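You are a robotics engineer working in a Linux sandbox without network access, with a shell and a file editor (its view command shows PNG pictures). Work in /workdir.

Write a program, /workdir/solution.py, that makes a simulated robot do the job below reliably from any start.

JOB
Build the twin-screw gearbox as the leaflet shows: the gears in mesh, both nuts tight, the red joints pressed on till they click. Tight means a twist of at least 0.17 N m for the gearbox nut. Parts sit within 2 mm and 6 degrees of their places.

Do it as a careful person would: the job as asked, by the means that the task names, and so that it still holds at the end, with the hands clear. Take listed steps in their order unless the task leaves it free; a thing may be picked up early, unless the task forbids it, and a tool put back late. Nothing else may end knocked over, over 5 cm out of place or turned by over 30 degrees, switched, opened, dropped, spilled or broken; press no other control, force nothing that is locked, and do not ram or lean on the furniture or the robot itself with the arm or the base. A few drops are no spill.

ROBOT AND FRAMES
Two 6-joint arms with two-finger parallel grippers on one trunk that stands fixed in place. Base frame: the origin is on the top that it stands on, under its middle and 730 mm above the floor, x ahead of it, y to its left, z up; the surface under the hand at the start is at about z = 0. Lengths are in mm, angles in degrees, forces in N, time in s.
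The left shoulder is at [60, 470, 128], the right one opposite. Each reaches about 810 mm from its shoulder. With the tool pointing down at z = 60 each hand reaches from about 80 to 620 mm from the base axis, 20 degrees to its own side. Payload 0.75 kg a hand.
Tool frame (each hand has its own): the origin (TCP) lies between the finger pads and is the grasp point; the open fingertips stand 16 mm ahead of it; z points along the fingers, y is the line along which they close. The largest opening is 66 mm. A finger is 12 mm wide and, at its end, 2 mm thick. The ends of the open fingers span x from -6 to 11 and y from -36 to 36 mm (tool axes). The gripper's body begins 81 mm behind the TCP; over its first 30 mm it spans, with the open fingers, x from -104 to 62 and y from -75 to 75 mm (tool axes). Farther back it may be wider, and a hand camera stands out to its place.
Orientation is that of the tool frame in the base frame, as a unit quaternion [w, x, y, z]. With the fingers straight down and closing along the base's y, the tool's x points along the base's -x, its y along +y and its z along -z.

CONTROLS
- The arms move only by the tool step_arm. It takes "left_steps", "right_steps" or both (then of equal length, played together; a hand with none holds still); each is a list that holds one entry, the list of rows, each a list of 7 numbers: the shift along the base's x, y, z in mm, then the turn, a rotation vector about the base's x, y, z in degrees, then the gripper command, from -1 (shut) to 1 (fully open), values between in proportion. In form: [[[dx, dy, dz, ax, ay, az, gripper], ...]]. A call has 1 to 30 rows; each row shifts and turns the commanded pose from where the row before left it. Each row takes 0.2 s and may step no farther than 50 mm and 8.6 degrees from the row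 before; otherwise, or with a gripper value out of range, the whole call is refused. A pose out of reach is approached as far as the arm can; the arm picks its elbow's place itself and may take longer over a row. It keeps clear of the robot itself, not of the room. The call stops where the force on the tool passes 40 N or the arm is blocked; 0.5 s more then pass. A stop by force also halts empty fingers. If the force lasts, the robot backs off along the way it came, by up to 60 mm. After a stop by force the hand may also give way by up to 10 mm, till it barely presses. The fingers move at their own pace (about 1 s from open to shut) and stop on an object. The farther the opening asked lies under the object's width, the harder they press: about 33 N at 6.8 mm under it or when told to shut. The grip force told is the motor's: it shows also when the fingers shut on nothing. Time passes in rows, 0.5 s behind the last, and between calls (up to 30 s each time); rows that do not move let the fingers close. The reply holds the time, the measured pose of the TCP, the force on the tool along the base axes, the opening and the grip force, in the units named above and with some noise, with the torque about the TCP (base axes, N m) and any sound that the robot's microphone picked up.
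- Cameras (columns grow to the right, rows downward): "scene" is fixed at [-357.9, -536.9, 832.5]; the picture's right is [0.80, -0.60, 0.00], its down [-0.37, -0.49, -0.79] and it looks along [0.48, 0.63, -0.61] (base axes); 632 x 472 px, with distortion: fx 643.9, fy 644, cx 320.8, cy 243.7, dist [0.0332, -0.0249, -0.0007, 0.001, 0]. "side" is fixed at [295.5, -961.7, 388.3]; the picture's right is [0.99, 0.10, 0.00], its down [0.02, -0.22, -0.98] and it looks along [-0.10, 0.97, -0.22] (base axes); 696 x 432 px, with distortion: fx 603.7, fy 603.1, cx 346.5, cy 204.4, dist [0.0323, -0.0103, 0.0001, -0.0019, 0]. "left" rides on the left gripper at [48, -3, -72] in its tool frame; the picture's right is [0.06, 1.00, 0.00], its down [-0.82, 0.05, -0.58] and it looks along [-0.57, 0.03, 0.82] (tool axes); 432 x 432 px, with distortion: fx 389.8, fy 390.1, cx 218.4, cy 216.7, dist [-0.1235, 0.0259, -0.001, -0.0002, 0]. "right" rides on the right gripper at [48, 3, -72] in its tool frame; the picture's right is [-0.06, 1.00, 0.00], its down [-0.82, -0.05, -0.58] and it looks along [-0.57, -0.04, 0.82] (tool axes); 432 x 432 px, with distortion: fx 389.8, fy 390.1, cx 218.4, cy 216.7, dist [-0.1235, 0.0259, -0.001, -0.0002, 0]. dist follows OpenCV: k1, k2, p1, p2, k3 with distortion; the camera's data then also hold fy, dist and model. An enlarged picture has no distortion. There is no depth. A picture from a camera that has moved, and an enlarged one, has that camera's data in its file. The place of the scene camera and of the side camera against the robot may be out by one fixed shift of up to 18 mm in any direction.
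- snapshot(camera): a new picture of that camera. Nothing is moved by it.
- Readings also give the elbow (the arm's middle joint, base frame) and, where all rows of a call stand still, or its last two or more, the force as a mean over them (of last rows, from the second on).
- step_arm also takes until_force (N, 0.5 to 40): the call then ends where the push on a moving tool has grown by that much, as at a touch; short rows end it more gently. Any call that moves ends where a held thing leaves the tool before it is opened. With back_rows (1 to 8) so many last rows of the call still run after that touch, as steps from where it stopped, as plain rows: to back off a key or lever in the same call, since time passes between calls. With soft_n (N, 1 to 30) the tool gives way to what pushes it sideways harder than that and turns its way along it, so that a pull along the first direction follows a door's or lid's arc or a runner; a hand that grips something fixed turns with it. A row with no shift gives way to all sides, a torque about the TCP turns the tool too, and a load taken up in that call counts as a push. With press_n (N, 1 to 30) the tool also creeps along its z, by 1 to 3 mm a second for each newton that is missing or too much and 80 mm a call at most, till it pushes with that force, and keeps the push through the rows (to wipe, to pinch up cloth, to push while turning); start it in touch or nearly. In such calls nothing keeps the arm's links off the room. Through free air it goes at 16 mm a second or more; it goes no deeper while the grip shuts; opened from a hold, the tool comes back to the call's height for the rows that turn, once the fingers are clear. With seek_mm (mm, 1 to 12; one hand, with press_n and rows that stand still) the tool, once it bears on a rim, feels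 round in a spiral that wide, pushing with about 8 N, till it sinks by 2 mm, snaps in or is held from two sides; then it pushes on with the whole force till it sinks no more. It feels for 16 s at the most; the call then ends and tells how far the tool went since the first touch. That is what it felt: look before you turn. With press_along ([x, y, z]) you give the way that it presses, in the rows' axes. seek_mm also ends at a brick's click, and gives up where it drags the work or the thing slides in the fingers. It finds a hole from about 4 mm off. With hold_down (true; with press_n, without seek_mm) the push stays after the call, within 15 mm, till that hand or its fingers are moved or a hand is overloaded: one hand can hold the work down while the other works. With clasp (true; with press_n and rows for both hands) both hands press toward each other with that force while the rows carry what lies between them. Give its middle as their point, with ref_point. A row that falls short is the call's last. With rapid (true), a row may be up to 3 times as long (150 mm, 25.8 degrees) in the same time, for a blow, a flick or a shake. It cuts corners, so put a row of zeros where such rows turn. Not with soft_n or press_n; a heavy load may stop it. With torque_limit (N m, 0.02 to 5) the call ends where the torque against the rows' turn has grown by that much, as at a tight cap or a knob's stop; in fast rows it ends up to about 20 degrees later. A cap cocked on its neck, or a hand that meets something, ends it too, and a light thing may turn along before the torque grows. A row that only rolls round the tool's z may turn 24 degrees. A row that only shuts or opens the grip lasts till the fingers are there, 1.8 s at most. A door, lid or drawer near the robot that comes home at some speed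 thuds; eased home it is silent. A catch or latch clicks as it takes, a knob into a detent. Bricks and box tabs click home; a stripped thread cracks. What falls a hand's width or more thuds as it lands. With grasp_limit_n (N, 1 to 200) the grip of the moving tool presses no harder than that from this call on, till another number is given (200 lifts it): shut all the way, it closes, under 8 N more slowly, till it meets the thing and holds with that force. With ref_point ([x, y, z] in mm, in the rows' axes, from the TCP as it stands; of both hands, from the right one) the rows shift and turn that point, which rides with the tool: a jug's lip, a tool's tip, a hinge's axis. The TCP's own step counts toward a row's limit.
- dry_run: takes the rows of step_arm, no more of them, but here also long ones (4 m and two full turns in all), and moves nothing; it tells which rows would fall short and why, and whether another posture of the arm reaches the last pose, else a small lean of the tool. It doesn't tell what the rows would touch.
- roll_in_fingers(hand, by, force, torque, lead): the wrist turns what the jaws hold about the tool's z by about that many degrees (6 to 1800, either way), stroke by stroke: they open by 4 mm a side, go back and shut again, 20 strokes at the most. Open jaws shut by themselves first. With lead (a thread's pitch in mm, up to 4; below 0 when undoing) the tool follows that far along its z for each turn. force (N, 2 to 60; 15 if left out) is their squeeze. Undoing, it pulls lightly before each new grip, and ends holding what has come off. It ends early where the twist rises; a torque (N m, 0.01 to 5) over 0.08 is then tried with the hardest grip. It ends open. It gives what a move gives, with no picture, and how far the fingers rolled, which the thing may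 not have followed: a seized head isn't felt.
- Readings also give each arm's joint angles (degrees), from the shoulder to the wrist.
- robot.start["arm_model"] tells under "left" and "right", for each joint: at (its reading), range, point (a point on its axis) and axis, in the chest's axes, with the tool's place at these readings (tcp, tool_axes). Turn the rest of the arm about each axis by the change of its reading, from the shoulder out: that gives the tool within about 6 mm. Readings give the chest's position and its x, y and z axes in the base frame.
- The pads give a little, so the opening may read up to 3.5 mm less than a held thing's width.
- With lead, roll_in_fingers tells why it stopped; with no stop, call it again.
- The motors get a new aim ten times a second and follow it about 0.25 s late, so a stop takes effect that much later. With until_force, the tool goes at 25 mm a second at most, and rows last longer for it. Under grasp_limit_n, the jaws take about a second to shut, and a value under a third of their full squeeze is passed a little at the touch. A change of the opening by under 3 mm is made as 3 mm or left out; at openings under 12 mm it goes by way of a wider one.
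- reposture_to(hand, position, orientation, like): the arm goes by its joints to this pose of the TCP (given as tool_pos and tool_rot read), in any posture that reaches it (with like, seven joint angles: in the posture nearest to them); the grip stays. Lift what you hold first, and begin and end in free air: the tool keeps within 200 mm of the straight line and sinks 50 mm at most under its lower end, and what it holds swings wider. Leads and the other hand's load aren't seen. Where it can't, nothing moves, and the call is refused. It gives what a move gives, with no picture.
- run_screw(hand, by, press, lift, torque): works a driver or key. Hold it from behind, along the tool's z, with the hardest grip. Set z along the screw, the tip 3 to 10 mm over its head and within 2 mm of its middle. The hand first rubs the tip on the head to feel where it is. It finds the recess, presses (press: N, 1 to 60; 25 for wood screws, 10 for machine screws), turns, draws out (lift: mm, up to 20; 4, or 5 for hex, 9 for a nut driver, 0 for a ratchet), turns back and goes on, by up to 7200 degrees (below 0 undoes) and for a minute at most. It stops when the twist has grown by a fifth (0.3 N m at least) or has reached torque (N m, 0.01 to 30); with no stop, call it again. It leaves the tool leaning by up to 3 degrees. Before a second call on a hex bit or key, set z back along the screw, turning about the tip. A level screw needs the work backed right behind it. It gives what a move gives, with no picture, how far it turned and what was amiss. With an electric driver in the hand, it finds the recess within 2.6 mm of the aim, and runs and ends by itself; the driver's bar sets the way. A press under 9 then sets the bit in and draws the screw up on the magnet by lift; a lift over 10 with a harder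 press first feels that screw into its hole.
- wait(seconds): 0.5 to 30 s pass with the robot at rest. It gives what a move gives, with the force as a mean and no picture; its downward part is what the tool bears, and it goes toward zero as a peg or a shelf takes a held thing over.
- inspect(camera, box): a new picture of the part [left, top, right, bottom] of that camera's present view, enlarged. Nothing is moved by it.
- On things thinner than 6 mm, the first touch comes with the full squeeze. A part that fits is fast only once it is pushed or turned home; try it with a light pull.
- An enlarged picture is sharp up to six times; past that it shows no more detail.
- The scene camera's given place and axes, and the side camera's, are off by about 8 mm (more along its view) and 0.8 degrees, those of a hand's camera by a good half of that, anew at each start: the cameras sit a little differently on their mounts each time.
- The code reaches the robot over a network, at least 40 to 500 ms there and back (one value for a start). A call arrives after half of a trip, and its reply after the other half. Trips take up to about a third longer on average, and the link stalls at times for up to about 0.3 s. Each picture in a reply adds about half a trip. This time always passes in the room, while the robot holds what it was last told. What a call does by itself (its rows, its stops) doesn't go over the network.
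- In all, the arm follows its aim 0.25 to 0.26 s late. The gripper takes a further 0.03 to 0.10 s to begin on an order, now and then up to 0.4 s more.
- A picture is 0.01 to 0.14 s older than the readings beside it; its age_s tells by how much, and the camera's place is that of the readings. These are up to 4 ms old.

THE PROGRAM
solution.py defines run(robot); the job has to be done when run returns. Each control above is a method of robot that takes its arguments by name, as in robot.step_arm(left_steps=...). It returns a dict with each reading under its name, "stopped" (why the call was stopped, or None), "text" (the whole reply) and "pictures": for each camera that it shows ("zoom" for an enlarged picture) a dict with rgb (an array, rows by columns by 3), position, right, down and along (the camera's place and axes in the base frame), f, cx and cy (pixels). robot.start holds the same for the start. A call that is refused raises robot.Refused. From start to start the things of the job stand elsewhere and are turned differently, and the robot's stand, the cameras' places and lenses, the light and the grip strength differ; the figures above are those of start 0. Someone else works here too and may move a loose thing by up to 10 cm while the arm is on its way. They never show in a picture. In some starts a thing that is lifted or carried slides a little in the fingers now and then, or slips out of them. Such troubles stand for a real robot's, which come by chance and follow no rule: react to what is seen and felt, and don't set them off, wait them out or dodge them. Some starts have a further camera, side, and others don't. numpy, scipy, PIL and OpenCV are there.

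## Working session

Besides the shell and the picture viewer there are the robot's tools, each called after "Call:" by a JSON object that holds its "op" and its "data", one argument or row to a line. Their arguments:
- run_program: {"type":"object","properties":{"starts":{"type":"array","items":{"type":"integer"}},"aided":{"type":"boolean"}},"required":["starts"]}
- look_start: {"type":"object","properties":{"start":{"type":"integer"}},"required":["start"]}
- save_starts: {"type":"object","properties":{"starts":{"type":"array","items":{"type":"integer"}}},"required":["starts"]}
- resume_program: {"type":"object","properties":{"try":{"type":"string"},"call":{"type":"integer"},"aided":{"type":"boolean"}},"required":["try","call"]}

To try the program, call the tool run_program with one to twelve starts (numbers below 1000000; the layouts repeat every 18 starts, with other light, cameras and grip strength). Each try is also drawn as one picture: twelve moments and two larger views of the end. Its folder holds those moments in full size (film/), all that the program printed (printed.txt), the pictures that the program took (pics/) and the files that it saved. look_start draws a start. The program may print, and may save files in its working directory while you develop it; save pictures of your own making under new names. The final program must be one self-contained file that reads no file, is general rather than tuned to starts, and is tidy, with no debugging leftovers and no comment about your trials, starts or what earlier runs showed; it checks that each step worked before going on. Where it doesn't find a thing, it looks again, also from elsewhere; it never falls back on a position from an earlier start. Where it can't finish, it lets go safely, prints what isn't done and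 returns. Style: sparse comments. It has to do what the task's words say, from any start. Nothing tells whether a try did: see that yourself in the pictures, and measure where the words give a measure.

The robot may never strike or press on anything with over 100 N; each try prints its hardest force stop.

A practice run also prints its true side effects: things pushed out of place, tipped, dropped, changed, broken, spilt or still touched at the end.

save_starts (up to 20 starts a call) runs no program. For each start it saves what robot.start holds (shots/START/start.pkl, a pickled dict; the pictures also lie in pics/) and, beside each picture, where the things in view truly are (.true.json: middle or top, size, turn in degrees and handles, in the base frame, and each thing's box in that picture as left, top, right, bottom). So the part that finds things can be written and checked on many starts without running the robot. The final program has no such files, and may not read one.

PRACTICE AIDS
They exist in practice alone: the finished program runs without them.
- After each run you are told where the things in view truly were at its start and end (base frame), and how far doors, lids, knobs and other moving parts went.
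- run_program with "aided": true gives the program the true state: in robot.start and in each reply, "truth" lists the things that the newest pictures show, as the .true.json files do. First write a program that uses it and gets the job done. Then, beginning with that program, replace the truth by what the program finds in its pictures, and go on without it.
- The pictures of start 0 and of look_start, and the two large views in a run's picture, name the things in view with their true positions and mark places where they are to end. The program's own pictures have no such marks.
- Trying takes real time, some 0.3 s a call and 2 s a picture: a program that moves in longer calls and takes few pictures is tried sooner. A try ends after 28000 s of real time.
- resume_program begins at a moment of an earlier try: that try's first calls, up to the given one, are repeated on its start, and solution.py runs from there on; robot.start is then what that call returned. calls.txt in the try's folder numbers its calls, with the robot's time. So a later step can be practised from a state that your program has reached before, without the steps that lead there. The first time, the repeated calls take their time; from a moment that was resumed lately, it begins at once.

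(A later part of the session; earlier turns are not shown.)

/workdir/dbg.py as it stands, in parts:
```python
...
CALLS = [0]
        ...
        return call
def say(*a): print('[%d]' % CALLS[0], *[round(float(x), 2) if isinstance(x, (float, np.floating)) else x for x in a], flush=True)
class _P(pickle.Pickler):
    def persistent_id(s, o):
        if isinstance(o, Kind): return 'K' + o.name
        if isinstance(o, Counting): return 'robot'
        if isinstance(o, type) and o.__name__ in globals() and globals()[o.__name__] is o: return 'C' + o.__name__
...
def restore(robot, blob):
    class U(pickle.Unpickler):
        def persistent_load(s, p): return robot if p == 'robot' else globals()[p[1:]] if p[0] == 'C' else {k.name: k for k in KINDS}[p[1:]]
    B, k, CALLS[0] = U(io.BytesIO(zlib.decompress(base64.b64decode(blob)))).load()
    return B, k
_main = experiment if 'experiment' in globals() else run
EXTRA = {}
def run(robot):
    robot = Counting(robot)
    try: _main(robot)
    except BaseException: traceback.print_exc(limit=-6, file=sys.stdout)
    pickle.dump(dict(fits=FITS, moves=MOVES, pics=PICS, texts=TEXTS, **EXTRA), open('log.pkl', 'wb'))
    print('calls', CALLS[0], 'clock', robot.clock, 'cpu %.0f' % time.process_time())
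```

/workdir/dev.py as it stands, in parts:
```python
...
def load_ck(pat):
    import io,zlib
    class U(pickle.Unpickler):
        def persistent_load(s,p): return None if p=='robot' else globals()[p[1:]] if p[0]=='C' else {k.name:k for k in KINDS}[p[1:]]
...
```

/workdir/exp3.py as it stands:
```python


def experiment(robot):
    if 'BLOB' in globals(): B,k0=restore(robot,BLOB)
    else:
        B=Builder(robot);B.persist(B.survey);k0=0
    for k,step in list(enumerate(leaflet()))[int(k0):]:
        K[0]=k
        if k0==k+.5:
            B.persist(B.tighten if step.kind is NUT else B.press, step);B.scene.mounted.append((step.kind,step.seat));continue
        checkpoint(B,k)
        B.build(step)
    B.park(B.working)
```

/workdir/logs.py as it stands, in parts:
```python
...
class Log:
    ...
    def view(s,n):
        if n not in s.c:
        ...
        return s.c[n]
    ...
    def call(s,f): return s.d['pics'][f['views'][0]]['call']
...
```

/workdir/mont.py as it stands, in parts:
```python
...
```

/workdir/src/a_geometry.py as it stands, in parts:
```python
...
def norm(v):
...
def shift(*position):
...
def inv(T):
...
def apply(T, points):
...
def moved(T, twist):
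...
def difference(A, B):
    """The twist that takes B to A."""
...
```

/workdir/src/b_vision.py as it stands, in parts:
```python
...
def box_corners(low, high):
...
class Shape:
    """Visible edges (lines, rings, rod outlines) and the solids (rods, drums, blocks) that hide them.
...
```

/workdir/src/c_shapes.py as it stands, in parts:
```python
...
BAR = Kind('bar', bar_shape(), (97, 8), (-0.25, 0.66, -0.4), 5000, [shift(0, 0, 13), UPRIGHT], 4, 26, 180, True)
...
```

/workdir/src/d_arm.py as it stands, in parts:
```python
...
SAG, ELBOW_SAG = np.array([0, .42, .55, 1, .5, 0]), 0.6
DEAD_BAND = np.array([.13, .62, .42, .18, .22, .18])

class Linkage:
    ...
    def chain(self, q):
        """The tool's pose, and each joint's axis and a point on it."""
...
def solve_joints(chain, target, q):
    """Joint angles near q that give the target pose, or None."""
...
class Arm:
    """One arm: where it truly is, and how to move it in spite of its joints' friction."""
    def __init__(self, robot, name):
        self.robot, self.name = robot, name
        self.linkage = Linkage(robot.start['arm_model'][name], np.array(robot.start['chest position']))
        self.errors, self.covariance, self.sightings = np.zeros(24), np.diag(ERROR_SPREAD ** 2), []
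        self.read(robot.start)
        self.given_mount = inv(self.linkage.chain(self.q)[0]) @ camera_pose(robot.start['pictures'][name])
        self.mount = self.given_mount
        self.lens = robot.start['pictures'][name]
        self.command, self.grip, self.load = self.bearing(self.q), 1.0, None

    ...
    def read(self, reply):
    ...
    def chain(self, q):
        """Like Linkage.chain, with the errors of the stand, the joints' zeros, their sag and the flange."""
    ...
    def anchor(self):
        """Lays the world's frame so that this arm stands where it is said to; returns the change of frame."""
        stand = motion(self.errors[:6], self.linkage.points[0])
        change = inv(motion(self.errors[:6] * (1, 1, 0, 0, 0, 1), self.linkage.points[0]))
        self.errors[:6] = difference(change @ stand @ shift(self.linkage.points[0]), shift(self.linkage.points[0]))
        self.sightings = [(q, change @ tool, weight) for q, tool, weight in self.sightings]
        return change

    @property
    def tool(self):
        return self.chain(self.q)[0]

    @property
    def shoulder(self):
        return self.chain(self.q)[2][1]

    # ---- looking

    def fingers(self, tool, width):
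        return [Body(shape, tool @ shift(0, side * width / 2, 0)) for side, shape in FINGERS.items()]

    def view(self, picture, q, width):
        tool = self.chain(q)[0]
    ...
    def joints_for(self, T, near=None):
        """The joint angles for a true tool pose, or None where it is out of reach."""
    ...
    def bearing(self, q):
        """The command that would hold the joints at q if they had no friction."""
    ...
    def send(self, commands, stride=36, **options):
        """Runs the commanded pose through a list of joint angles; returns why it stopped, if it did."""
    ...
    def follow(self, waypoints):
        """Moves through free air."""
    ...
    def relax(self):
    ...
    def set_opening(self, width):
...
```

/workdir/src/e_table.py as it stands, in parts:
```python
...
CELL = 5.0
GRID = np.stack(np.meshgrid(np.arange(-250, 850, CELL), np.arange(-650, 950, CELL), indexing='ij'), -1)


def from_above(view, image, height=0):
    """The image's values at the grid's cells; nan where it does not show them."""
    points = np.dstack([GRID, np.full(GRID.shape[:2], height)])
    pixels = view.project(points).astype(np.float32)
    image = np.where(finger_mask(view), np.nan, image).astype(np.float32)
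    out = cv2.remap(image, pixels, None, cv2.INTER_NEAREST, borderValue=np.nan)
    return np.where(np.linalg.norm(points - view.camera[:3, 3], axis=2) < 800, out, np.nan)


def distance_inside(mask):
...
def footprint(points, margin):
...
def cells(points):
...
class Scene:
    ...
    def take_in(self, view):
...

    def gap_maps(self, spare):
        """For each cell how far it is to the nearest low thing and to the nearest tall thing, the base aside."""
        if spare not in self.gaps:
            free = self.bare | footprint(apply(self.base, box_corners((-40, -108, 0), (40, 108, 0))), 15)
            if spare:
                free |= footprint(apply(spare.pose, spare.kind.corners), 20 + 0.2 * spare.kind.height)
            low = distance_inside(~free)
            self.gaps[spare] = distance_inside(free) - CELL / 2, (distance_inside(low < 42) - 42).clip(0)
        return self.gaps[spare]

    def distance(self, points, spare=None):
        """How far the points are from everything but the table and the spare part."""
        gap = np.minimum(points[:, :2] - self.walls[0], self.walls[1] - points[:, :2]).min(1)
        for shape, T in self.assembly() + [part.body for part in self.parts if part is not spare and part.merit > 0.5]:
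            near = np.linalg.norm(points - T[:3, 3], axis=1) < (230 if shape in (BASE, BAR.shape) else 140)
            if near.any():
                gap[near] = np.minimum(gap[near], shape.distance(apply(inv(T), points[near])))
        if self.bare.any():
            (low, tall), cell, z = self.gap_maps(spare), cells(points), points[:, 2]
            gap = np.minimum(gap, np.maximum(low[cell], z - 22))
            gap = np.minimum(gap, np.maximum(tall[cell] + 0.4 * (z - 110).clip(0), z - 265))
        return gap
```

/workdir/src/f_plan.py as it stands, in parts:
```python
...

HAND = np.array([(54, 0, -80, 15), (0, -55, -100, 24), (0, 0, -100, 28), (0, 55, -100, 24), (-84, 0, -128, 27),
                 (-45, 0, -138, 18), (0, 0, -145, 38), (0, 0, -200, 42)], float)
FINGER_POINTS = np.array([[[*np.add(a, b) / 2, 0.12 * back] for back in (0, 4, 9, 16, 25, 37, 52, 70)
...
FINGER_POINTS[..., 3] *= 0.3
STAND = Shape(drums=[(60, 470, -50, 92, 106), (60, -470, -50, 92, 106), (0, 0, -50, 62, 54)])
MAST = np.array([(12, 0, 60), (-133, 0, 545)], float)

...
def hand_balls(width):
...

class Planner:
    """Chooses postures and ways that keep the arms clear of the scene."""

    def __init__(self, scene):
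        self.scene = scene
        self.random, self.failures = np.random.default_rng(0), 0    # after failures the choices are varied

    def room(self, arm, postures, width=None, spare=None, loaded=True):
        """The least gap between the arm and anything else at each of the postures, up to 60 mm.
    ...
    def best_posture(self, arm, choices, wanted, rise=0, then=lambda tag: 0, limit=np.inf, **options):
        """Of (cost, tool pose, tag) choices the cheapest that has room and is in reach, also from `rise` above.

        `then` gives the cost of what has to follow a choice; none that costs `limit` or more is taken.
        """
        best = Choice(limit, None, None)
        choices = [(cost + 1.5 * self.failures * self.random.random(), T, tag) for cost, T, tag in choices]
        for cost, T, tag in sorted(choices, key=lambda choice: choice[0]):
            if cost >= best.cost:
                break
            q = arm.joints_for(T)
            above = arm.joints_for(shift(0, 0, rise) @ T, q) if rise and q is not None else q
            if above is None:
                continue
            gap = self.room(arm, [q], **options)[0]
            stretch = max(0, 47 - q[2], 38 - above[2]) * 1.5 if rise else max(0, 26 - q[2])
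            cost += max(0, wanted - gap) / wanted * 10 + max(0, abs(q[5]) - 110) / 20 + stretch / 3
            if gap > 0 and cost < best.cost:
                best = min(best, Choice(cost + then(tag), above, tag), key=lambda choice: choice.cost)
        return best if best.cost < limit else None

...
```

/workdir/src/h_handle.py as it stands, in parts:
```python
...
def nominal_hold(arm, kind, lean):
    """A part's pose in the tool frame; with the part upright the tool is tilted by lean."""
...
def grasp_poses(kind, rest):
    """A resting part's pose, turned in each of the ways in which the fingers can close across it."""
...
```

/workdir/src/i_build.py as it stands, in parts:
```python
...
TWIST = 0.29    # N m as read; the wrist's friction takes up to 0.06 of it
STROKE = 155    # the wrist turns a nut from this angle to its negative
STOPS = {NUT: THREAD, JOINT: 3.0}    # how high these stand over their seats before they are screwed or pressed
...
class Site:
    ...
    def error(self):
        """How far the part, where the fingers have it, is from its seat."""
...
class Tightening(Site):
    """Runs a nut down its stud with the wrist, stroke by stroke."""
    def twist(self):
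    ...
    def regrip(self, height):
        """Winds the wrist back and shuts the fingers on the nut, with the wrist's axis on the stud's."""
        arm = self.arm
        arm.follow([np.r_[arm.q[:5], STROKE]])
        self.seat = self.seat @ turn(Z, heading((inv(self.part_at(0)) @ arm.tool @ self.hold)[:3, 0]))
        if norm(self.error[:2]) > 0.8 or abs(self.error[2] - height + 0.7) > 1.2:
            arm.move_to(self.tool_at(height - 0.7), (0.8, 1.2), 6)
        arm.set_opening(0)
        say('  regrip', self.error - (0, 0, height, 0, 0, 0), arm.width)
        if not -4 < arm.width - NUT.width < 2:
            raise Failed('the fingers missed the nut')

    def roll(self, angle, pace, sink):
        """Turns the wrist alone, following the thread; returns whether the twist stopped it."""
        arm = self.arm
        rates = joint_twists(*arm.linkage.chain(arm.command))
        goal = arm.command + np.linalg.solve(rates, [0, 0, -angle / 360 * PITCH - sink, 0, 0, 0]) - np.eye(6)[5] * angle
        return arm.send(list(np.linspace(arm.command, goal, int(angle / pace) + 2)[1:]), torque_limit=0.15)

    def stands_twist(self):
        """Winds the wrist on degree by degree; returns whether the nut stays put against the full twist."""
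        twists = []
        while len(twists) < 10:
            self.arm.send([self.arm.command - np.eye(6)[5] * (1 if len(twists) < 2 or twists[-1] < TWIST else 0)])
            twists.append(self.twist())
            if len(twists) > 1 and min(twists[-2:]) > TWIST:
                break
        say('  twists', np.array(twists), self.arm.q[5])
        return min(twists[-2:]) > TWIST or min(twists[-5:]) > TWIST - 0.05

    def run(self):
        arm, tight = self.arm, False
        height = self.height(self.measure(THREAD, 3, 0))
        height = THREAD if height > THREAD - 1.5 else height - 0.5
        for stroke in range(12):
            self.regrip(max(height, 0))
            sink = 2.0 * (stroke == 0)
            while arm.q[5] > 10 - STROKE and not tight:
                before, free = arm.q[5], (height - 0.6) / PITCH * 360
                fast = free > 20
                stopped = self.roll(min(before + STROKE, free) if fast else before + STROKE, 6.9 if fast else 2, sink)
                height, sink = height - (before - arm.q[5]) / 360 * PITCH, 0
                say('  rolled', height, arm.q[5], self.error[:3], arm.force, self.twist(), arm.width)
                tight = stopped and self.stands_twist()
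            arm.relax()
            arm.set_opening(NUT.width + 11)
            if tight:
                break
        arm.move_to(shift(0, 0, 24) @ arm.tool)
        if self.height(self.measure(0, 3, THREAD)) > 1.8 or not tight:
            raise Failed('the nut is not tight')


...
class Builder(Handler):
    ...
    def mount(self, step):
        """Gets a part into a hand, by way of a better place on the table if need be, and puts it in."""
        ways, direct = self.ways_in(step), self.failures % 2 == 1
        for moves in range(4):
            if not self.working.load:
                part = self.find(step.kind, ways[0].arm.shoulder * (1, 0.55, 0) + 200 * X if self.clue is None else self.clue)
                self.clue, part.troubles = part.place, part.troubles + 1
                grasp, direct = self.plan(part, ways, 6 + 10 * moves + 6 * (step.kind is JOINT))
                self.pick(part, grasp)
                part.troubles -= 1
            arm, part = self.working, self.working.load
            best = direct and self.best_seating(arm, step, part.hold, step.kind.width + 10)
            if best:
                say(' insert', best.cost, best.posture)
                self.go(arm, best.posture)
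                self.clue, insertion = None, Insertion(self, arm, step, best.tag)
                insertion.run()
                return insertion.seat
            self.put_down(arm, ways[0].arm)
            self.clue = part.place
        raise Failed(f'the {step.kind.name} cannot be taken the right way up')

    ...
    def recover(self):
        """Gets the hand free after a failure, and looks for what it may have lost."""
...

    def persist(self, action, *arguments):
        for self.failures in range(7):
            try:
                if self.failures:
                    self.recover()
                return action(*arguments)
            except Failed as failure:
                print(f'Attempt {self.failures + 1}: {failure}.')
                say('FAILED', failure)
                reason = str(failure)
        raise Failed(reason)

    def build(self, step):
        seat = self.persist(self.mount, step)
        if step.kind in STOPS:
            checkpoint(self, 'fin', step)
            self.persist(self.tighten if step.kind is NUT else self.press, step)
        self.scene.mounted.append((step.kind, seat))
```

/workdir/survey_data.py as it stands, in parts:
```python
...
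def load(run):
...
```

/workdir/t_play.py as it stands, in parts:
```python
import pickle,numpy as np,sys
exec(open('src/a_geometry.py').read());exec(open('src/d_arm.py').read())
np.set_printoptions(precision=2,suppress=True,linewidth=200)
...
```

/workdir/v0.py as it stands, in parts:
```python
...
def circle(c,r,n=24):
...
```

View /tmp/m.png

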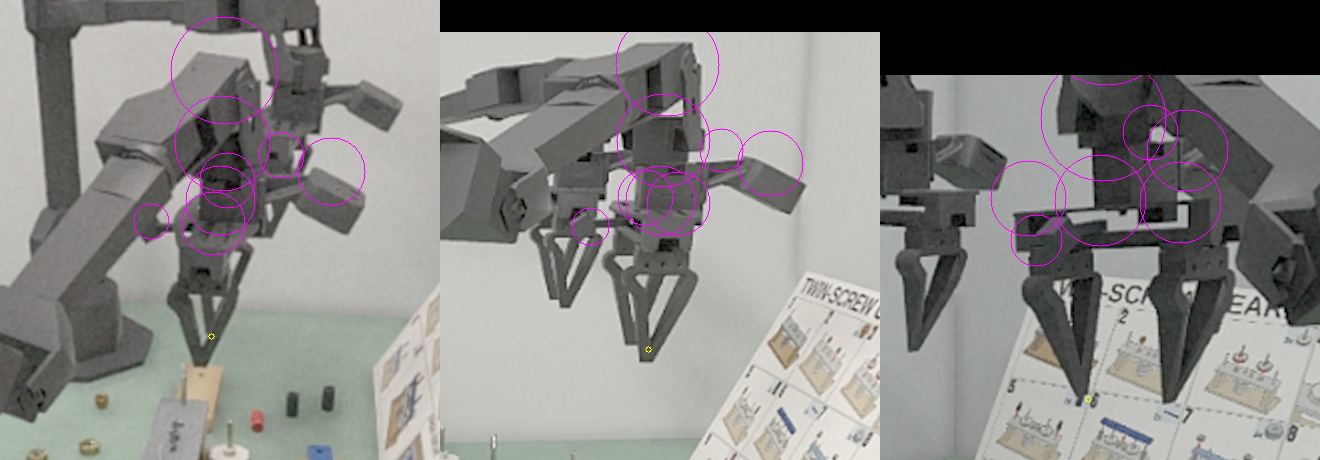

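```bash
cd /workdir && cat > t_fric.py <<'E'
from logs import *
def table(runs):
    out=[]
    for run in runs:
        L=Log(run);s=int(run.split('start')[1])%18
        class R: pass
        r=R();r.start=pickle.load(open(f'shots/{s}/start.pkl','rb'));A={n:Arm(r,n) for n in ('left','right')}
        P={n:None for n in A};seg={n:0 for n in A}
        for m in L.moves:
            n=m['arm'];a=A[n];ch=lambda q:a.linkage.chain(q)[0]
            if P[n] is None or np.allclose(m['c0'],m['q0']): P[n]=ch(m['c0']);seg[n]+=1
            c0=solve_joints(a.linkage.chain,P[n],m['c0'])
            P[n]=moved(P[n],difference(ch(m['commands'][-1]),ch(m['c0'])))
            c1=solve_joints(a.linkage.chain,P[n],m['commands'][-1])
            if m['stopped'] or c0 is None or c1 is None: P[n]=None if not m['stopped'] else ch(m['q']);continue
            out.append(dict(run=run,arm=n,seg=seg[n],call=m['call'],who=m['who'],q0=m['q0'],q=m['q'],p0=c0-a.bearing(m['q0']),p=c1-a.bearing(m['q']),dc=c1-c0,n=len(m['commands']),F=m['force']))
    return out
if __name__=='__main__':
    D=table(['020_start0','020_start1','020_start10']);pickle.dump(D,open('fric.pkl','wb'))
    D=[d for d in D if d['who'].startswith('follow') and 'pick' not in d['who'][-4:]]
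    im=np.full((600,1250,3),255,np.uint8)
    for row,run in enumerate(['020_start0','020_start10']):
      for j in range(5):
        x0,y0=125+250*j,150+300*row;cv2.line(im,(x0-120,y0),(x0+120,y0),(0,0,0));cv2.line(im,(x0,y0-140),(x0,y0+140),(0,0,0))
        for k in (-1,-.5,.5,1): cv2.line(im,(x0-120,int(y0-k*110)),(x0+120,int(y0-k*110)),(210,210,210))
        for d in D:
            if d['run']==run and d['arm']=='left' and d['seg']==1:
                dq=(d['q']-d['q0'])[j];cv2.circle(im,(int(x0+np.clip(dq,-2.4,2.4)*50),int(y0-np.clip(d['p'][j],-1.3,1.3)*110)),2,(255,0,0) if d['n']==1 else (0,0,255),-1)
    Image.fromarray(im).save('/tmp/m.png')
E
python3 t_fric.py
```

```text
(no output)
```

View /tmp/m.png

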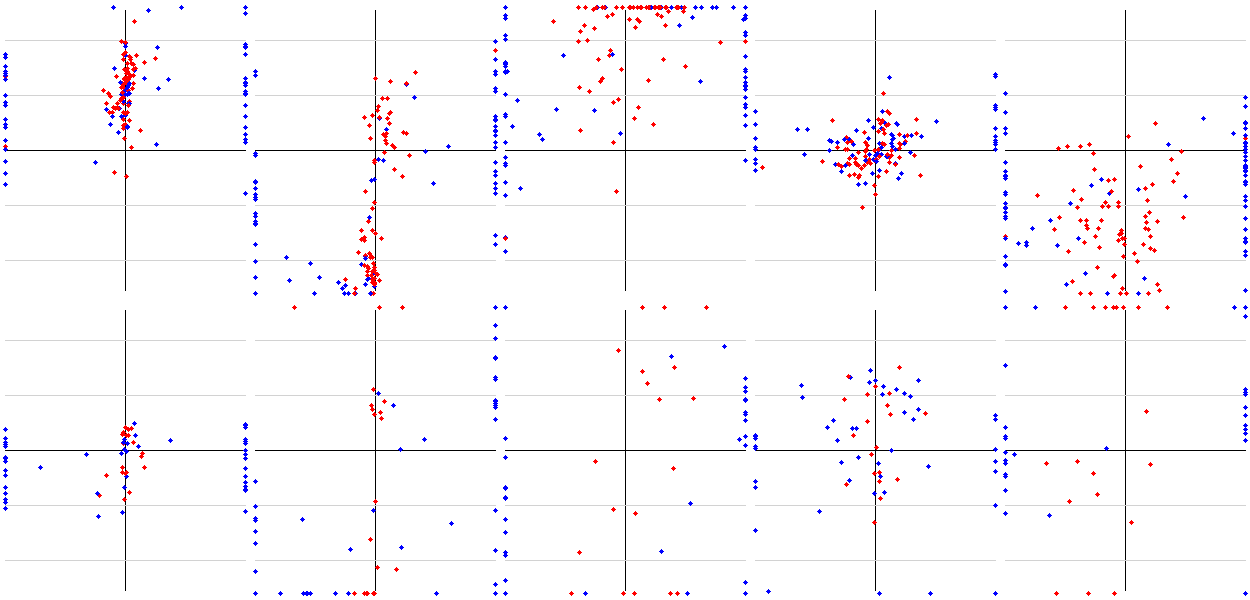

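```bash
cd /workdir && cat > t_bar.py <<'E'
from logs import *
B=load_ck('020_start1/ck_08.0*');L=Log('020_start1');sc=B.scene
f=max([f for f in L.fits if f['bodies'][0][0]=='bar' and L.call(f)<=323],key=lambda f:f['score']);print(f['score'],f['bodies'][0][1])
p=[p for p in sc.parts if p.kind is BAR][0];p.pose=f['bodies'][0][1];p.merit=1
for n,pic in L.d['pics'].items():
    if pic['call']==322: sc.take_in(L.view(n))
low,tall=sc.gap_maps(p)
im=np.dstack([sc.bare*200,(low>0)*200,(tall>0)*200]).astype(np.uint8)[::-1,::-1]
Image.fromarray(cv2.resize(im,None,fx=3,fy=3,interpolation=0)).save('/tmp/m2.png')
for P in grasp_poses(BAR,p.pose):
    T=P@inv(nominal_hold(B.left,BAR,0));q=B.left.joints_for(T);print(T[:3,3],q, q is not None and B.room(B.left,[q],width=41,spare=p), sc.distance(apply(T,hand_balls(41)[:8,:3]),p)-HAND[:,3])
E
python3 t_bar.py
```

```text
0.9345085127236613 [[ -0.09  -1.    -0.01 424.26]
 [  1.    -0.09  -0.   149.3 ]
 [  0.    -0.01   1.    12.94]
 [  0.     0.     0.     1.  ]]
[423.88 153.28  29.94] [ 40.87  32.18  81.73  -1.55  67.47 134.83] [-8.02] [48.   -8.03 42.97 31.94 65.17 73.17 50.97 68.97]
[424.56 145.31  29.94] [ 41.22  32.87  80.51  -1.18  67.75 -44.97] [-7.04] [53.   31.94 44.94 -7.04 55.17 68.17 52.94 70.94]
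```

```bash
cd /workdir && python3 - <<'E'
from logs import *
D=pickle.load(open('fric.pkl','rb'))
for run,arm in (('020_start0','left'),('020_start1','left'),('020_start10','left'),('020_start10','right')):
    S=[d for d in D if d['run']==run and d['arm']==arm]
    print(run,arm)
    for j in range(5):
        rev,same=[],[]
        for a,b in zip(S,S[1:]):
            if b['call']-a['call']>2 or not b['who'].startswith('follow<move_to') or not a['who'].startswith('follow') or abs(b['dc']).max()>4 or abs(b['F'][2])>9: continue
            s=np.sign(b['dc'][j]);lost=(b['p']-b['p0'])[j]*s;dq=(b['q']-b['q0'])[j]*s;prev=np.sign(a['dc'][j])
            if abs(a['dc'][j])<.1 or abs(b['dc'][j])<.1: continue
            (same if s==prev else rev).append((lost,dq))
        f=lambda x:'n%3d lost %s stuck %.2f'%(len(x),np.percentile([l for l,_ in x],[10,25,50,75,90]),np.mean([d<.05 for _,d in x])) if x else ''
        print('  j',j,'REV',f(rev),' SAME',f(same))
E
```

```text
020_start0 left
  j 0 REV n 46 lost [0.1  0.17 0.29 0.37 0.5 ] stuck 0.35  SAME n 39 lost [-0.14 -0.1  -0.01  0.48  0.54] stuck 0.41
  j 1 REV n 45 lost [0.59 0.82 1.23 1.41 1.62] stuck 0.20  SAME n 72 lost [-0.11 -0.04  0.08  0.23  0.43] stuck 0.12
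  j 2 REV n 60 lost [0.23 0.39 0.52 0.65 0.78] stuck 0.02  SAME n 82 lost [-0.34 -0.18  0.03  0.16  0.42] stuck 0.09
  j 3 REV n101 lost [-0.02  0.05  0.19  0.34  0.51] stuck 0.10  SAME n 24 lost [-0.29 -0.19  0.1   0.22  0.26] stuck 0.29
  j 4 REV n 70 lost [-0.13 -0.01  0.2   0.39  0.56] stuck 0.09  SAME n 81 lost [-0.37 -0.2  -0.08  0.07  0.27] stuck 0.02
020_start1 left
  j 0 REV n 19 lost [0.09 0.2  0.27 0.3  0.4 ] stuck 0.32  SAME n 10 lost [-0.27 -0.23 -0.07  0.08  0.19] stuck 0.20
  j 1 REV n 24 lost [0.79 0.95 1.19 1.37 1.53] stuck 0.08  SAME n 26 lost [-0.29 -0.21 -0.04  0.09  0.14] stuck 0.04
  j 2 REV n 23 lost [0.27 0.48 0.64 0.79 0.88] stuck 0.04  SAME n 27 lost [-0.21 -0.15  0.04  0.28  0.42] stuck 0.19
  j 3 REV n 34 lost [0.06 0.18 0.23 0.31 0.35] stuck 0.15  SAME n  5 lost [-0.67 -0.52 -0.24 -0.01  0.2 ] stuck 0.00
  j 4 REV n 23 lost [-0.04  0.11  0.33  0.43  0.68] stuck 0.09  SAME n 28 lost [-0.42 -0.2   0.07  0.24  0.36] stuck 0.04
020_start10 left
  j 0 REV n 17 lost [0.08 0.17 0.26 0.31 0.33] stuck 0.24  SAME n  5 lost [-0.18 -0.12 -0.01  0.05  0.15] stuck 0.00
  j 1 REV n  8 lost [0.84 1.05 1.23 1.51 1.6 ] stuck 0.50  SAME n 21 lost [-0.32 -0.19 -0.05  0.06  0.22] stuck 0.10
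  j 2 REV n 12 lost [0.2  0.55 0.83 1.04 1.54] stuck 0.00  SAME n 27 lost [-0.43 -0.15  0.08  0.24  0.46] stuck 0.04
  j 3 REV n 23 lost [-0.1   0.04  0.18  0.31  0.43] stuck 0.17  SAME n  9 lost [-0.24  0.03  0.11  0.25  0.3 ] stuck 0.22
  j 4 REV n  9 lost [-0.31 -0.06  0.18  0.47  0.65] stuck 0.00  SAME n 27 lost [-0.33 -0.17  0.13  0.24  0.33] stuck 0.04
020_start10 right
  j 0 REV n  8 lost [0.16 0.16 0.2  0.25 0.27] stuck 0.12  SAME n  5 lost [-0.17 -0.1  -0.02  0.01  0.06] stuck 0.00
  j 1 REV n  7 lost [1.36 1.48 1.65 1.71 1.74] stuck 0.14  SAME n  8 lost [-0.3  -0.24 -0.01  0.06  0.45] stuck 0.12
  j 2 REV n 15 lost [0.04 0.31 0.51 0.76 0.82] stuck 0.00  SAME n  4 lost [-0.41 -0.29  0.04  0.34  0.4 ] stuck 0.25
  j 3 REV n  7 lost [0.1  0.15 0.24 0.3  0.32] stuck 0.29  SAME n  4 lost [-0.25 -0.17 -0.07 -0.    0.04] stuck 0.00
  j 4 REV n 14 lost [-0.27 -0.11  0.03  0.22  0.42] stuck 0.00  SAME n  5 lost [-0.45 -0.38  0.11  0.31  0.46] stuck 0.00
```

View /tmp/m2.png

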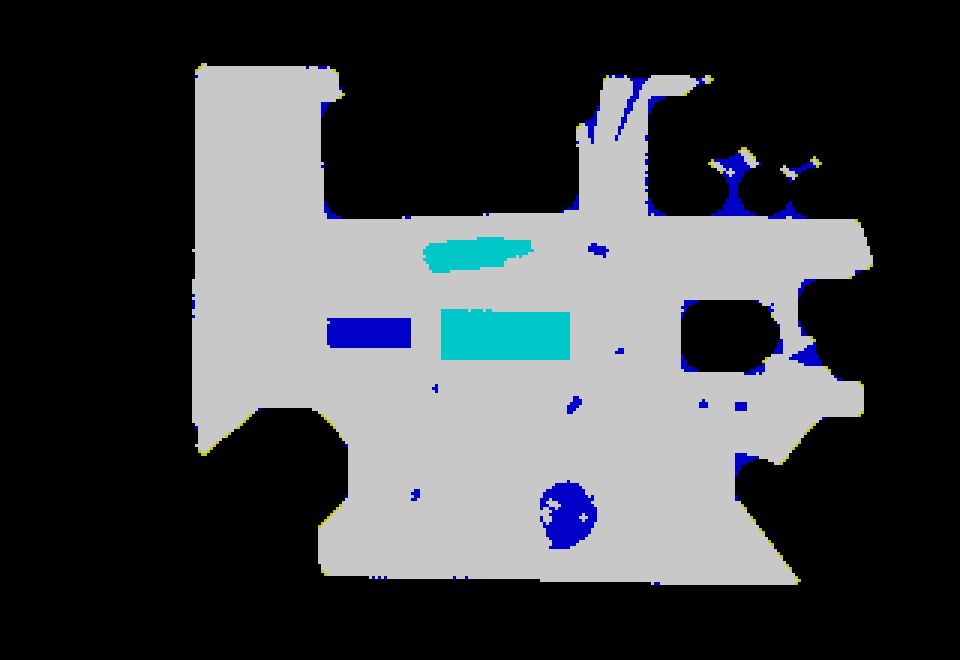

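```bash
cd /workdir && python3 - <<'E'
import json,glob
seen=set()
for s in range(18):
    for f in glob.glob(f'shots/{s}/pics/*.true.json'):
        for t in json.load(open(f))['things']:
            if t['name'] not in ('bronze bush','large gear','small gear','spacer sleeve','gearbox nut','drive joint','bearing bar','bar rest') and (s,t['name'],tuple(t['centre'])) not in seen:
                seen.add((s,t['name'],tuple(t['centre'])));print(s,t['name'],t.get('centre'),t.get('size'),t.get('yaw'),t.get('tilt'),end=' | ')
E
python3 mont.py /tmp/m.png 2 1 shots/0/pics/000_side.png shots/3/pics/000_side.png
```

```text
0 pump nut [270.0, -295.0, 96.0] [25.0, 25.0, 13.0] -90.0 0 | 1 pump nut [270.0, -205.0, 96.0] [25.0, 25.0, 13.0] -90.0 0 | 2 pump nut [220.0, -205.0, 96.0] [25.0, 25.0, 13.0] -90.0 0 | 3 pump nut [220.0, -255.0, 96.0] [25.0, 25.0, 13.0] -90.0 0 | 4 gear holder [340.0, 285.0, 10.0] [136.0, 48.0, 20.0] -90.0 0 | 5 gear holder [340.0, 285.0, 10.0] [136.0, 48.0, 20.0] -90.0 0 | 6 pump nut [320.0, -255.0, 96.0] [25.0, 25.0, 13.0] -90.0 0 | 7 pump nut [320.0, -345.0, 96.0] [25.0, 25.0, 13.0] -90.0 0 | 9 pump nut [320.0, -345.0, 96.0] [25.0, 25.0, 13.0] -90.0 0 | 10 pump nut [320.0, -255.0, 96.0] [25.0, 25.0, 13.0] -90.0 0 | 11 pump nut [320.0, -345.0, 96.0] [25.0, 25.0, 13.0] -90.0 0 | 12 pump nut [320.0, -255.0, 96.0] [25.0, 25.0, 13.0] -90.0 0 | 13 pump nut [320.0, -295.0, 96.0] [25.0, 25.0, 13.0] -90.0 0 | 14 pump nut [320.0, -345.0, 96.0] [25.0, 25.0, 13.0] -90.0 0 | 15 pump nut [320.0, -345.0, 96.0] [25.0, 25.0, 13.0] -90.0 0 | 16 beacon mast [372.0, -607.0, 31.0] [11.0, 11.0, 54.0] -90.0 0 | 17 pump nut [320.0, -255.0, 96.0] [25.0, 25.0, 13.0] -90.0 0 | 
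```

View /tmp/m.png

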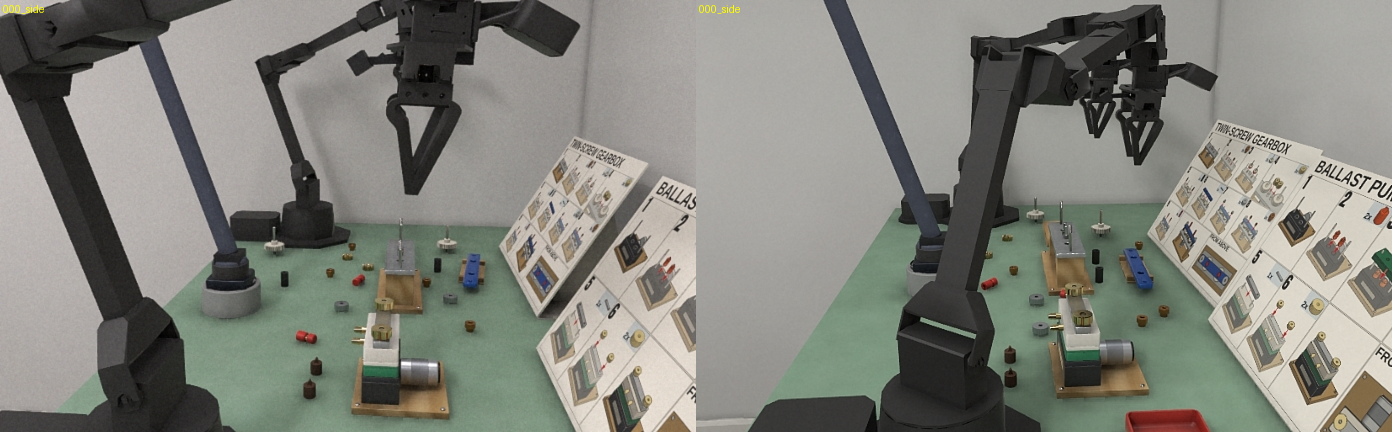

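```bash
cd /workdir && python3 - <<'E'
p='src/d_arm.py';s=open(p).read()
s=s.replace("DEAD_BAND = np.array([.13, .62, .42, .18, .22, .18])","DEAD_BAND = np.array([.13, .6, .3, .1, .11, .12])")
open(p,'w').write(s)

p='src/f_plan.py';s=open(p).read()
s=s.replace('''(0, 55, -100, 24), (-84, 0, -128, 27),
                 (-45, 0, -138, 18), (0, 0, -145, 38), (0, 0, -200, 42)], float)''','''(0, 55, -100, 24), (-88, 0, -128, 28),
                 (-62, 0, -123, 25), (-34, 0, -114, 25), (0, 0, -145, 38), (0, 0, -200, 42)], float)''')
s=s.replace("STAND = Shape(drums=[(60, 470, -50, 92, 106), (60, -470, -50, 92, 106), (0, 0, -50, 62, 54)])\n","")
s=s.replace("self.random, self.failures = np.random.default_rng(0), 0    # after failures the choices are varied","self.mishaps = []    # tool poses at which the present step has failed")
s=s.replace("choices = [(cost + 1.5 * self.failures * self.random.random(), T, tag) for cost, T, tag in choices]","choices = [(cost + sum(8 * likeness(T, mishap) for mishap in self.mishaps), T, tag) for cost, T, tag in choices]")
s=s.replace('''class Planner:''','''def likeness(A, B):
    return np.exp(-(norm(A[:3, 3] - B[:3, 3]) / 70) ** 2 - (norm(A[:3, :3] - B[:3, :3]) / 0.7) ** 2)


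class Planner:''')
open(p,'w').write(s)

p='src/e_table.py';s=open(p).read()
s=s.replace('''

def from_above(''','''
STAND = Shape(drums=[(60, 470, -50, 92, 106), (60, -470, -50, 92, 106), (0, 0, -50, 62, 54)])    # the robot's own feet
UNDER_STAND = STAND.distance(np.pad(GRID.reshape(-1, 2), ((0, 0), (0, 1)))).reshape(GRID.shape[:2]) < 15


def from_above(''',1).replace("indexing='ij'), -1)\n\nSTAND","indexing='ij'), -1)\nSTAND")
a=s.index('    def gap_maps');b=s.index('    def distance(self, points, spare')
s=s[:a]+'''    def gap_maps(self, spare):
        """For each cell how far it is to what covers the table: to anything, to wide things and to very wide ones.

        Wide things may stand tall; the very wide ones are the leaflets, which lean back.
        """
        if spare not in self.gaps:
            free = self.bare | UNDER_STAND | footprint(apply(self.base, box_corners((-40, -108, 0), (40, 108, 0))), 15)
            if spare:
                free |= footprint(apply(spare.pose, spare.kind.corners), 20 + 0.2 * spare.kind.height)
            depth = distance_inside(~free)
            leaning = distance_inside(depth < 80) - np.maximum(depth, 80)
            upright = distance_inside((depth < 42) | (leaning < -20)) - 42
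            self.gaps[spare] = distance_inside(free) - CELL / 2, upright, leaning
        return self.gaps[spare]

'''+s[b:]
s=s.replace('''            (low, tall), cell, z = self.gap_maps(spare), cells(points), points[:, 2]
            gap = np.minimum(gap, np.maximum(low[cell], z - 22))
            gap = np.minimum(gap, np.maximum(tall[cell] + 0.4 * (z - 110).clip(0), z - 265))
''','''            cell, z = cells(points), points[:, 2]
            for distances, slope, height in zip(self.gap_maps(spare), (0, 0, 0.55), (22, 115, 270)):
                gap = np.minimum(gap, np.maximum((distances[cell] + slope * z) / np.hypot(1, slope), z - height))
''')
open(p,'w').write(s)

p='src/i_build.py';s=open(p).read()
s=s.replace("self.failures % 2 == 1","len(self.mishaps) % 2 == 1")
a=s.index('    def persist');b=s.index('    def build(')
s=s[:a]+'''    def persist(self, action, *arguments):
        self.mishaps = []
        while True:
            try:
                if self.mishaps:
                    self.recover()
                return action(*arguments)
            except Failed as failure:
                self.mishaps.append(self.working.tool)
                if len(self.mishaps) > 7:
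                    raise
                say('FAILED', failure)
                print(f'Trying again: {failure}.')

'''+s[b:]
s=s.replace("arm.follow([np.r_[arm.q[:5], STROKE]])","arm.follow([np.r_[arm.q[:5], -STROKE * arm.sense]])")
s=s.replace("- np.eye(6)[5] * angle","+ arm.sense * WRIST * angle")
s=s.replace("self.arm.command - np.eye(6)[5] * (1 if","self.arm.command + self.arm.sense * WRIST * (1 if")
s=s.replace("while arm.q[5] > 10 - STROKE and not tight:","while arm.roll < STROKE - 10 and not tight:")
s=s.replace("before, free = arm.q[5], ","before, free = arm.roll, ")
s=s.replace("min(before + STROKE, free) if fast else before + STROKE","min(STROKE - before, free) if fast else STROKE - before")
s=s.replace("height - (before - arm.q[5]) / 360","height - (arm.roll - before) / 360")
s=s.replace("STROKE = 155    # the wrist turns a nut from this angle to its negative","WRIST, STROKE = np.eye(6)[5], 155    # the last joint turns a nut between this angle and its negative")
open(p,'w').write(s)

p='src/d_arm.py';s=open(p).read()
s=s.replace('''    @property
    def shoulder(self):''','''    @property
    def roll(self):
        """The last joint's angle, counted in the sense in which it turns a nut on."""
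        return self.sense * self.q[5]

    @property
    def shoulder(self):''')
s=s.replace('''        self.errors, self.covariance, self.sightings =''','''        self.sense = np.sign(self.linkage.axes[5] @ self.linkage.tool[:3, 2])
        self.errors, self.covariance, self.sightings =''')
open(p,'w').write(s)

p='dbg.py';s=open(p).read()
s=s.replace("def say(*a): print('[%d]' % CALLS[0], *[round(float(x), 2) if isinstance(x, (float, np.floating)) else x for x in a], flush=True)","SAY = open('say.txt', 'w')\ndef say(*a): print('[%d]' % CALLS[0], *[round(float(x), 2) if isinstance(x, (float, np.floating)) else x for x in a], flush=True, file=SAY)")
s=s.replace("    return B, k\n","    B.mishaps = []\n    for a in B.arms: a.sense = np.sign(a.linkage.axes[5] @ a.linkage.tool[:3, 2])\n    return B, k\n")
s=s.replace("traceback.print_exc(limit=-6, file=sys.stdout)","traceback.print_exc(limit=-2, file=sys.stdout)")
open(p,'w').write(s)
E
cat > exp7.py <<'E'
def _stands(self):
    arm=self.arm
    def yaw():
        r=arm.robot.inspect(camera=arm.name,box=[150,80,290,220]);t=r['truth'];t=t['things'] if isinstance(t,dict) else t
        return [(x['yaw'],x['centre'][2]) for x in t if x['name']=='gearbox nut' and x['centre'][2]>50]
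    say('truth',arm.robot.inspect(camera=arm.name,box=[150,80,290,220])['truth'])
    for rep in range(2):
        for k in range(36):
            arm.send([arm.command+arm.sense*WRIST*(1 if k<24 else 2)])
            say('step',k,arm.roll,self.twist(),yaw(),arm.width,arm.reply[arm.name+'_finger_force'],self.error[:3],arm.force)
            if arm.width<20 or norm(self.error[:2])>4: break
        arm.relax();arm.set_opening(36);say('open',yaw())
        self.hold=shift(4,0,0)@self.hold;self.regrip(-1.5)
    raise SystemExit
Tightening.stands_twist=_stands
E
ls runs/020_start0 | tr '\n' ' '; ./mk.sh exp3.py exp7.py dbg.py; ./ck.sh 020_start0 '09.5*'
```

```text
calls.txt ck_00.0_47.pkl ck_01.0_85.pkl ck_02.0_108.pkl ck_03.0_161.pkl ck_04.0_187.pkl ck_05.0_217.pkl ck_06.0_262.pkl ck_07.0_287.pkl ck_08.0_314.pkl ck_09.0_338.pkl ck_09.5_367.pkl ck_10.0_567.pkl ck_10.5_591.pkl ck_11.0_843.pkl ck_12.0_904.pkl film film.png log.pkl pics printed.txt solution.py runs/020_start0/ck_09.5_367.pkl
166506 solution.py
```

Call:
{"op": "resume_program", "data": {
  "try": "020_start0",
  "call": 367,
  "aided": true
}}

```text
start 0: the program ran to its end; ended at 1150 s after 247 calls; force stops 0; side effects: gear nut is still touched; picture: runs/021_start0/film.png
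truly, at the start (base frame, mm): bronze bush middle [151.0, 178.0, 8.0], turned -98.0 degrees; bronze bush middle [178.0, 369.0, 8.0], turned -99.0 degrees; bronze bush middle [403.0, -59.0, 8.0], turned 109.0 degrees; bronze bush middle [341.0, 140.0, 8.0], turned 62.0 degrees; large gear middle [7.0, 318.0, 32.0], turned 69.0 degrees; small gear middle [224.0, 231.0, 6.0], turned 165.0 degrees; spacer sleeve middle [70.0, 117.0, 14.0], turned -158.0 degrees; large gear middle [396.0, 375.0, 32.0], turned -164.0 degrees; small gear middle [174.0, 299.0, 6.0], turned -115.0 degrees; spacer sleeve middle [367.0, 233.0, 14.0], turned -91.0 degrees; bearing bar middle [434.0, 206.0, 17.0], turned -99.0 degrees; gearbox nut middle [191.0, 6.0, 7.0], turned -36.0 degrees; drive joint middle [211.0, 142.0, 8.0], turned -110.0 degrees; gearbox nut middle [381.0, 62.0, 7.0], turned -121.0 degrees; drive joint middle [151.0, -124.0, 8.0], turned -24.0 degrees; pump nut middle [270.0, -295.0, 96.0], turned -90.0 degrees
truly, at the end (base frame, mm): bronze bush middle [290.0, 152.0, 75.0], turned -68.0 degrees; bronze bush middle [290.0, 68.0, 75.0], turned -23.0 degrees; bronze bush middle [403.0, -59.0, 8.0], turned 109.0 degrees; bronze bush middle [341.0, 140.0, 8.0], turned 62.0 degrees; large gear middle [290.0, 68.0, 100.0], turned -161.0 degrees; small gear middle [290.0, 99.0, 88.0], turned 41.0 degrees; spacer sleeve middle [290.0, 193.0, 88.0], turned 96.0 degrees; large gear middle [290.0, 152.0, 100.0], turned 52.0 degrees; small gear middle [290.0, 120.0, 88.0], turned 127.0 degrees; spacer sleeve middle [290.0, 26.0, 88.0], turned 72.0 degrees; bearing bar middle [291.0, 109.0, 106.0], turned -90.0 degrees; gearbox nut middle [191.0, 6.0, 7.0], turned -36.0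 degrees; drive joint middle [211.0, 142.0, 8.0], turned -110.0 degrees; gearbox nut middle [290.0, 26.0, 116.0], turned -156.0 degrees; drive joint middle [151.0, -124.0, 8.0], turned -24.0 degrees; pump nut middle [270.0, -205.0, 96.0], turned -90.0 degrees
Traceback (most recent call last):
  File "solution.py", line 1666, in run
    tight = stopped and self.stands_twist()
                        ~~~~~~~~~~~~~~~~~^^
  File "solution.py", line 1837, in _stands
    raise SystemExit
SystemExit
calls 614 clock 1149.8 cpu 4
```

```bash
cd /workdir && grep -v "truth" runs/021_start0/say.txt | sed 's/; the commanded pose.*//' | awk '/step /{if($3%2==0||1){gsub(/[][(),]/," ");printf "%s:%s %s y%s e%s,%s | ",$3,$4,$5,$6,$10,$11;next}} {print}' | cut -c1-1800
```

```text
[371]   base 0.63 576 [ 0.76 -0.34  0.14 -0.78  0.28 -0.07]
[371]   measured 6.1 0.79 [-0.2   0.82  5.5   0.61 -0.13 -0.33]
[375]   regrip [-0.6  -0.31 -1.42 -0.35  0.46 -0.15] 23.0
[377]   rolled 5.24 -154.39 [ 0.06 -0.27  2.62] [-0.4 -0.8  7.6] 0.05 23.0
[388]   regrip [-0.26 -0.35 -0.63 -0.16 -0.15 -0.24] 23.4
[390]   rolled 4.38 -154.76 [-0.29 -0.16  3.13] [ 1.7 -1.   3.7] 0.01 23.4
[395]   regrip [-0.44 -0.02 -1.11 -0.32 -0.15 -0.01] 23.4
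[397]   rolled 3.52 -154.56 [-0.42 -0.07  2.7 ] [ 0.1 -1.7  0.8] 0.04 23.4
[406]   regrip [-0.53 -0.21 -0.23 -0.08  0.09  0.04] 23.4
[408]   rolled 2.66 -153.91 [-0.41 -0.02  3.2 ] [ 3.  -6.2  0.2] 0.09 23.4
[414]   regrip [-0.41 -0.28 -1.3   0.    0.05  0.02] 23.4
[416]   rolled 1.8 -154.86 [-0.04 -0.05  0.07] [ 1.3 -2.1  3.9] 0.01 23.0
[424]   regrip [-0.51  0.15 -2.68 -0.17  0.16  0.2 ] 23.0
[426]   rolled 0.94 -154.52 [-0.46  0.04 -0.76] [-3.3  3.8 -5.8] 0.06 23.0
[436]   regrip [-0.41  0.52 -1.64  0.49 -0.09 -0.04] 23.0
[437]   rolled 0.6 32.31 [-0.21  0.2  -1.12] [-1.2  3.3  3.1] 0.04 23.0
[441]   rolled 0.08 -155.19 [-0.66  0.58 -1.81] [-1.1  2.4  2.2] 0.08 23.0
[449]   regrip [-0.71  0.08 -0.59 -0.08  0.08 -0.09] 23.0
[450]    ! step_arm stopped in row 11 (left hand): the torque grew by the amount asked
[450]   rolled 0.03 135.06 [-0.67  0.08 -0.11] [-3.5  8.7 -0.3] -0.12 23.0
0:-135.2 0.06 y-123.0 e-0.66,0.2 | 1:-134.73 0.15 y-124.0 e-0.69,0.21 | 2:-133.39 0.21 y-125.0 e-0.72,0.22 | 3:-132.69 0.12 y-125.0 e-0.7,0.16 | 4:-131.71 0.2 y-126.0 e-0.71,0.3 | 5:-130.99 0.14 y-127.0 e-0.71,0.29 | 6:-129.72 0.15 y-127.0 e-0.71,0.17 | 7:-128.86 0.13 y-128.0 e-0.72,0.05 | 8:-127.79 0.17 y-128.0 e-0.73,0.08 | 9:-126.55 0.15 y-128.0 e-0.62,0.18 | 10:-125.8 0.15 y-129.0 e-0.61,0.18 | 11:-124.48 0.21 y-129.0 e-0.63,0.24 | 12:-123.77 0.14 y-130.0 e-0.66,0.15 | 13:-122.8 0.14 y-130.0 e-0.65,0.15 | 14:-121.89 0.21 y-131.0 e-0.67,0.19 | 15:-121.13 0.23 y-131.0 e-0.66,0.19 | 16:-119.77 0.21 y-132.0 e-0.67,0.07 | 17:-119.01 0.2 y-133.0 e-0.68,0.11 | 18:-117.95 0.25 y-133.0 e-0.69,0.19 | 19:-117.19 0.26 y-134.0 e-0.68,0.19 | 20:-115.95 0.26 y-134.0 e-0.81,0.05 | 21:-115.14 0.25 y-135.0 e-0.8,-0.01 | 22:-114.09 0.31 y-136.0 e-0.81,-0.03 | 23:-113.24 0.26 y-137.0 e-0.88,-0.01 | 24:-111.44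 0.27 y-138.0 e-0.99,-0.19 | 25:-109.47 0.3 y-139.0 e-0.97,-0.39 | 26:-107.58 0.35 y-140.0 e-1.21,-0.46 | 27:-105.77 0.36 y-141.0 e-1.27,-0.6 | 28:-103.54 0.31 y-142.0 e-1.22,-0.63 | 29:-101.63 0.41 y-143.0 e-1.39,-0.78 | 30:-99.78 0.31 y-144.0 e-1.6,-0.89 | 31:-97.25 0.31 y-144.0 e-2.06,-1.28 | 32:-95.03 0.24 y-145.0 e-2.48,-1.39 | 33:-92.87 0.23 y-145.0 e-2.71,-1.46 | 34:-90.34 0.15 y-145.0 e-3.24,-1.53 | 35:-88.6 0.13 y-145.0 e-3.77,-1.75 | [526] open [(-145.0, 116.0)]
[531]   regrip [-0.35  0.    0.9   0.    0.02 -0.46] 23.0
0:-155.0 0.1 y-145.0 e-0.38,0.07 | 1:-154.45 0.16 y-146.0 e-0.28,0.03 | 2:-153.32 0.19 y-146.0 e-0.37,0.06 | 3:-152.73 0.16 y-146.0 e-0.33,0.09 | 4:-151.8 0.26 y-146.0 e-0.39,0.05 | 5:-150.84 0.24 y-146.0 e-0.35,0.05 | 6:-150.03 0.25 y-147.0 e-0.29,0.05 | 7:-148.81 0.25 y-147.0 e-0.29,-0.02 | 8:-148.01 0.28 y-148.0 e-0.34,-0.02 | 9:-147.01 0.28 y-148.0 e-0.41,-0.15 | 10:-146.09 0.28 y-148.0 e-0.48,-0.08 | 11:-145.15 0.3 y-149.0 e-0.44,-0.11 | 12:-144.27 0.33 y-149.0 e-0.39,-0.2 | 13:-143.37 0.29 y-150.0 e-0.47,-0.16 | 14:-142.48 0.3 y-150.0 e-0.42,-0.15 | 15:-141.44 0.33 y-151.0 e-0.48,-0.05 | 16:-140.55 0.3 y-151.0 e-0.43,-0.14 | 17:-139.23 0.25 y-151.0 e-0.45,-0.14 | 18:-138.51 0.31 y-152.0 e-0.49,-0.14 | 19:-137.26 0.33 y-152.0 e-0.56,0.11 | 20:-136.45 0.28 y-153.0 e-0.6,0.22 | 21:-135.06 0.27 y-153.0 e-0.6,0.08 | 22:-134.4 0.36 y-153.0 e-0.54,-0. | 23:-133.03 0.23 y-154.0 e-0.64,0.16 | 24:-131.15 0.3 y-154.0 e-0.52,0.16 | 25:-129.03 0.27 y-154.0 e-0.36,0.12 | 26:-126.76 0.2 y-154.0 e-0.29,0.34 | 27:-124.39 0.19 y-155.0 e-0.22,0.58 | 28:-122.04 0.13 y-155.0 e-0.39,0.18 | 29:-120.29 0.15 y-155.0 e-0.27,0.43 | 30:-118.5 0.18 y-155.0 e-0.16,0.69 | 31:-116.8 0.22 y-155.0 e-0.06,0.8 | 32:-114.95 0.3 y-155.0 e0.19,1.02 | 33:-113.33 0.32 y-155.0 e0.21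,1.08 | 34:-110.85 0.24 y-155.0 e0.58,1.21 | 35:-109.19 0.26 y-155.0 e0.82,1.48 | [606] open [(-156.0, 116.0)]
[614]   regrip [-0.44 -0.82  1.91  0.24  0.07 -0.38] 23.0
```

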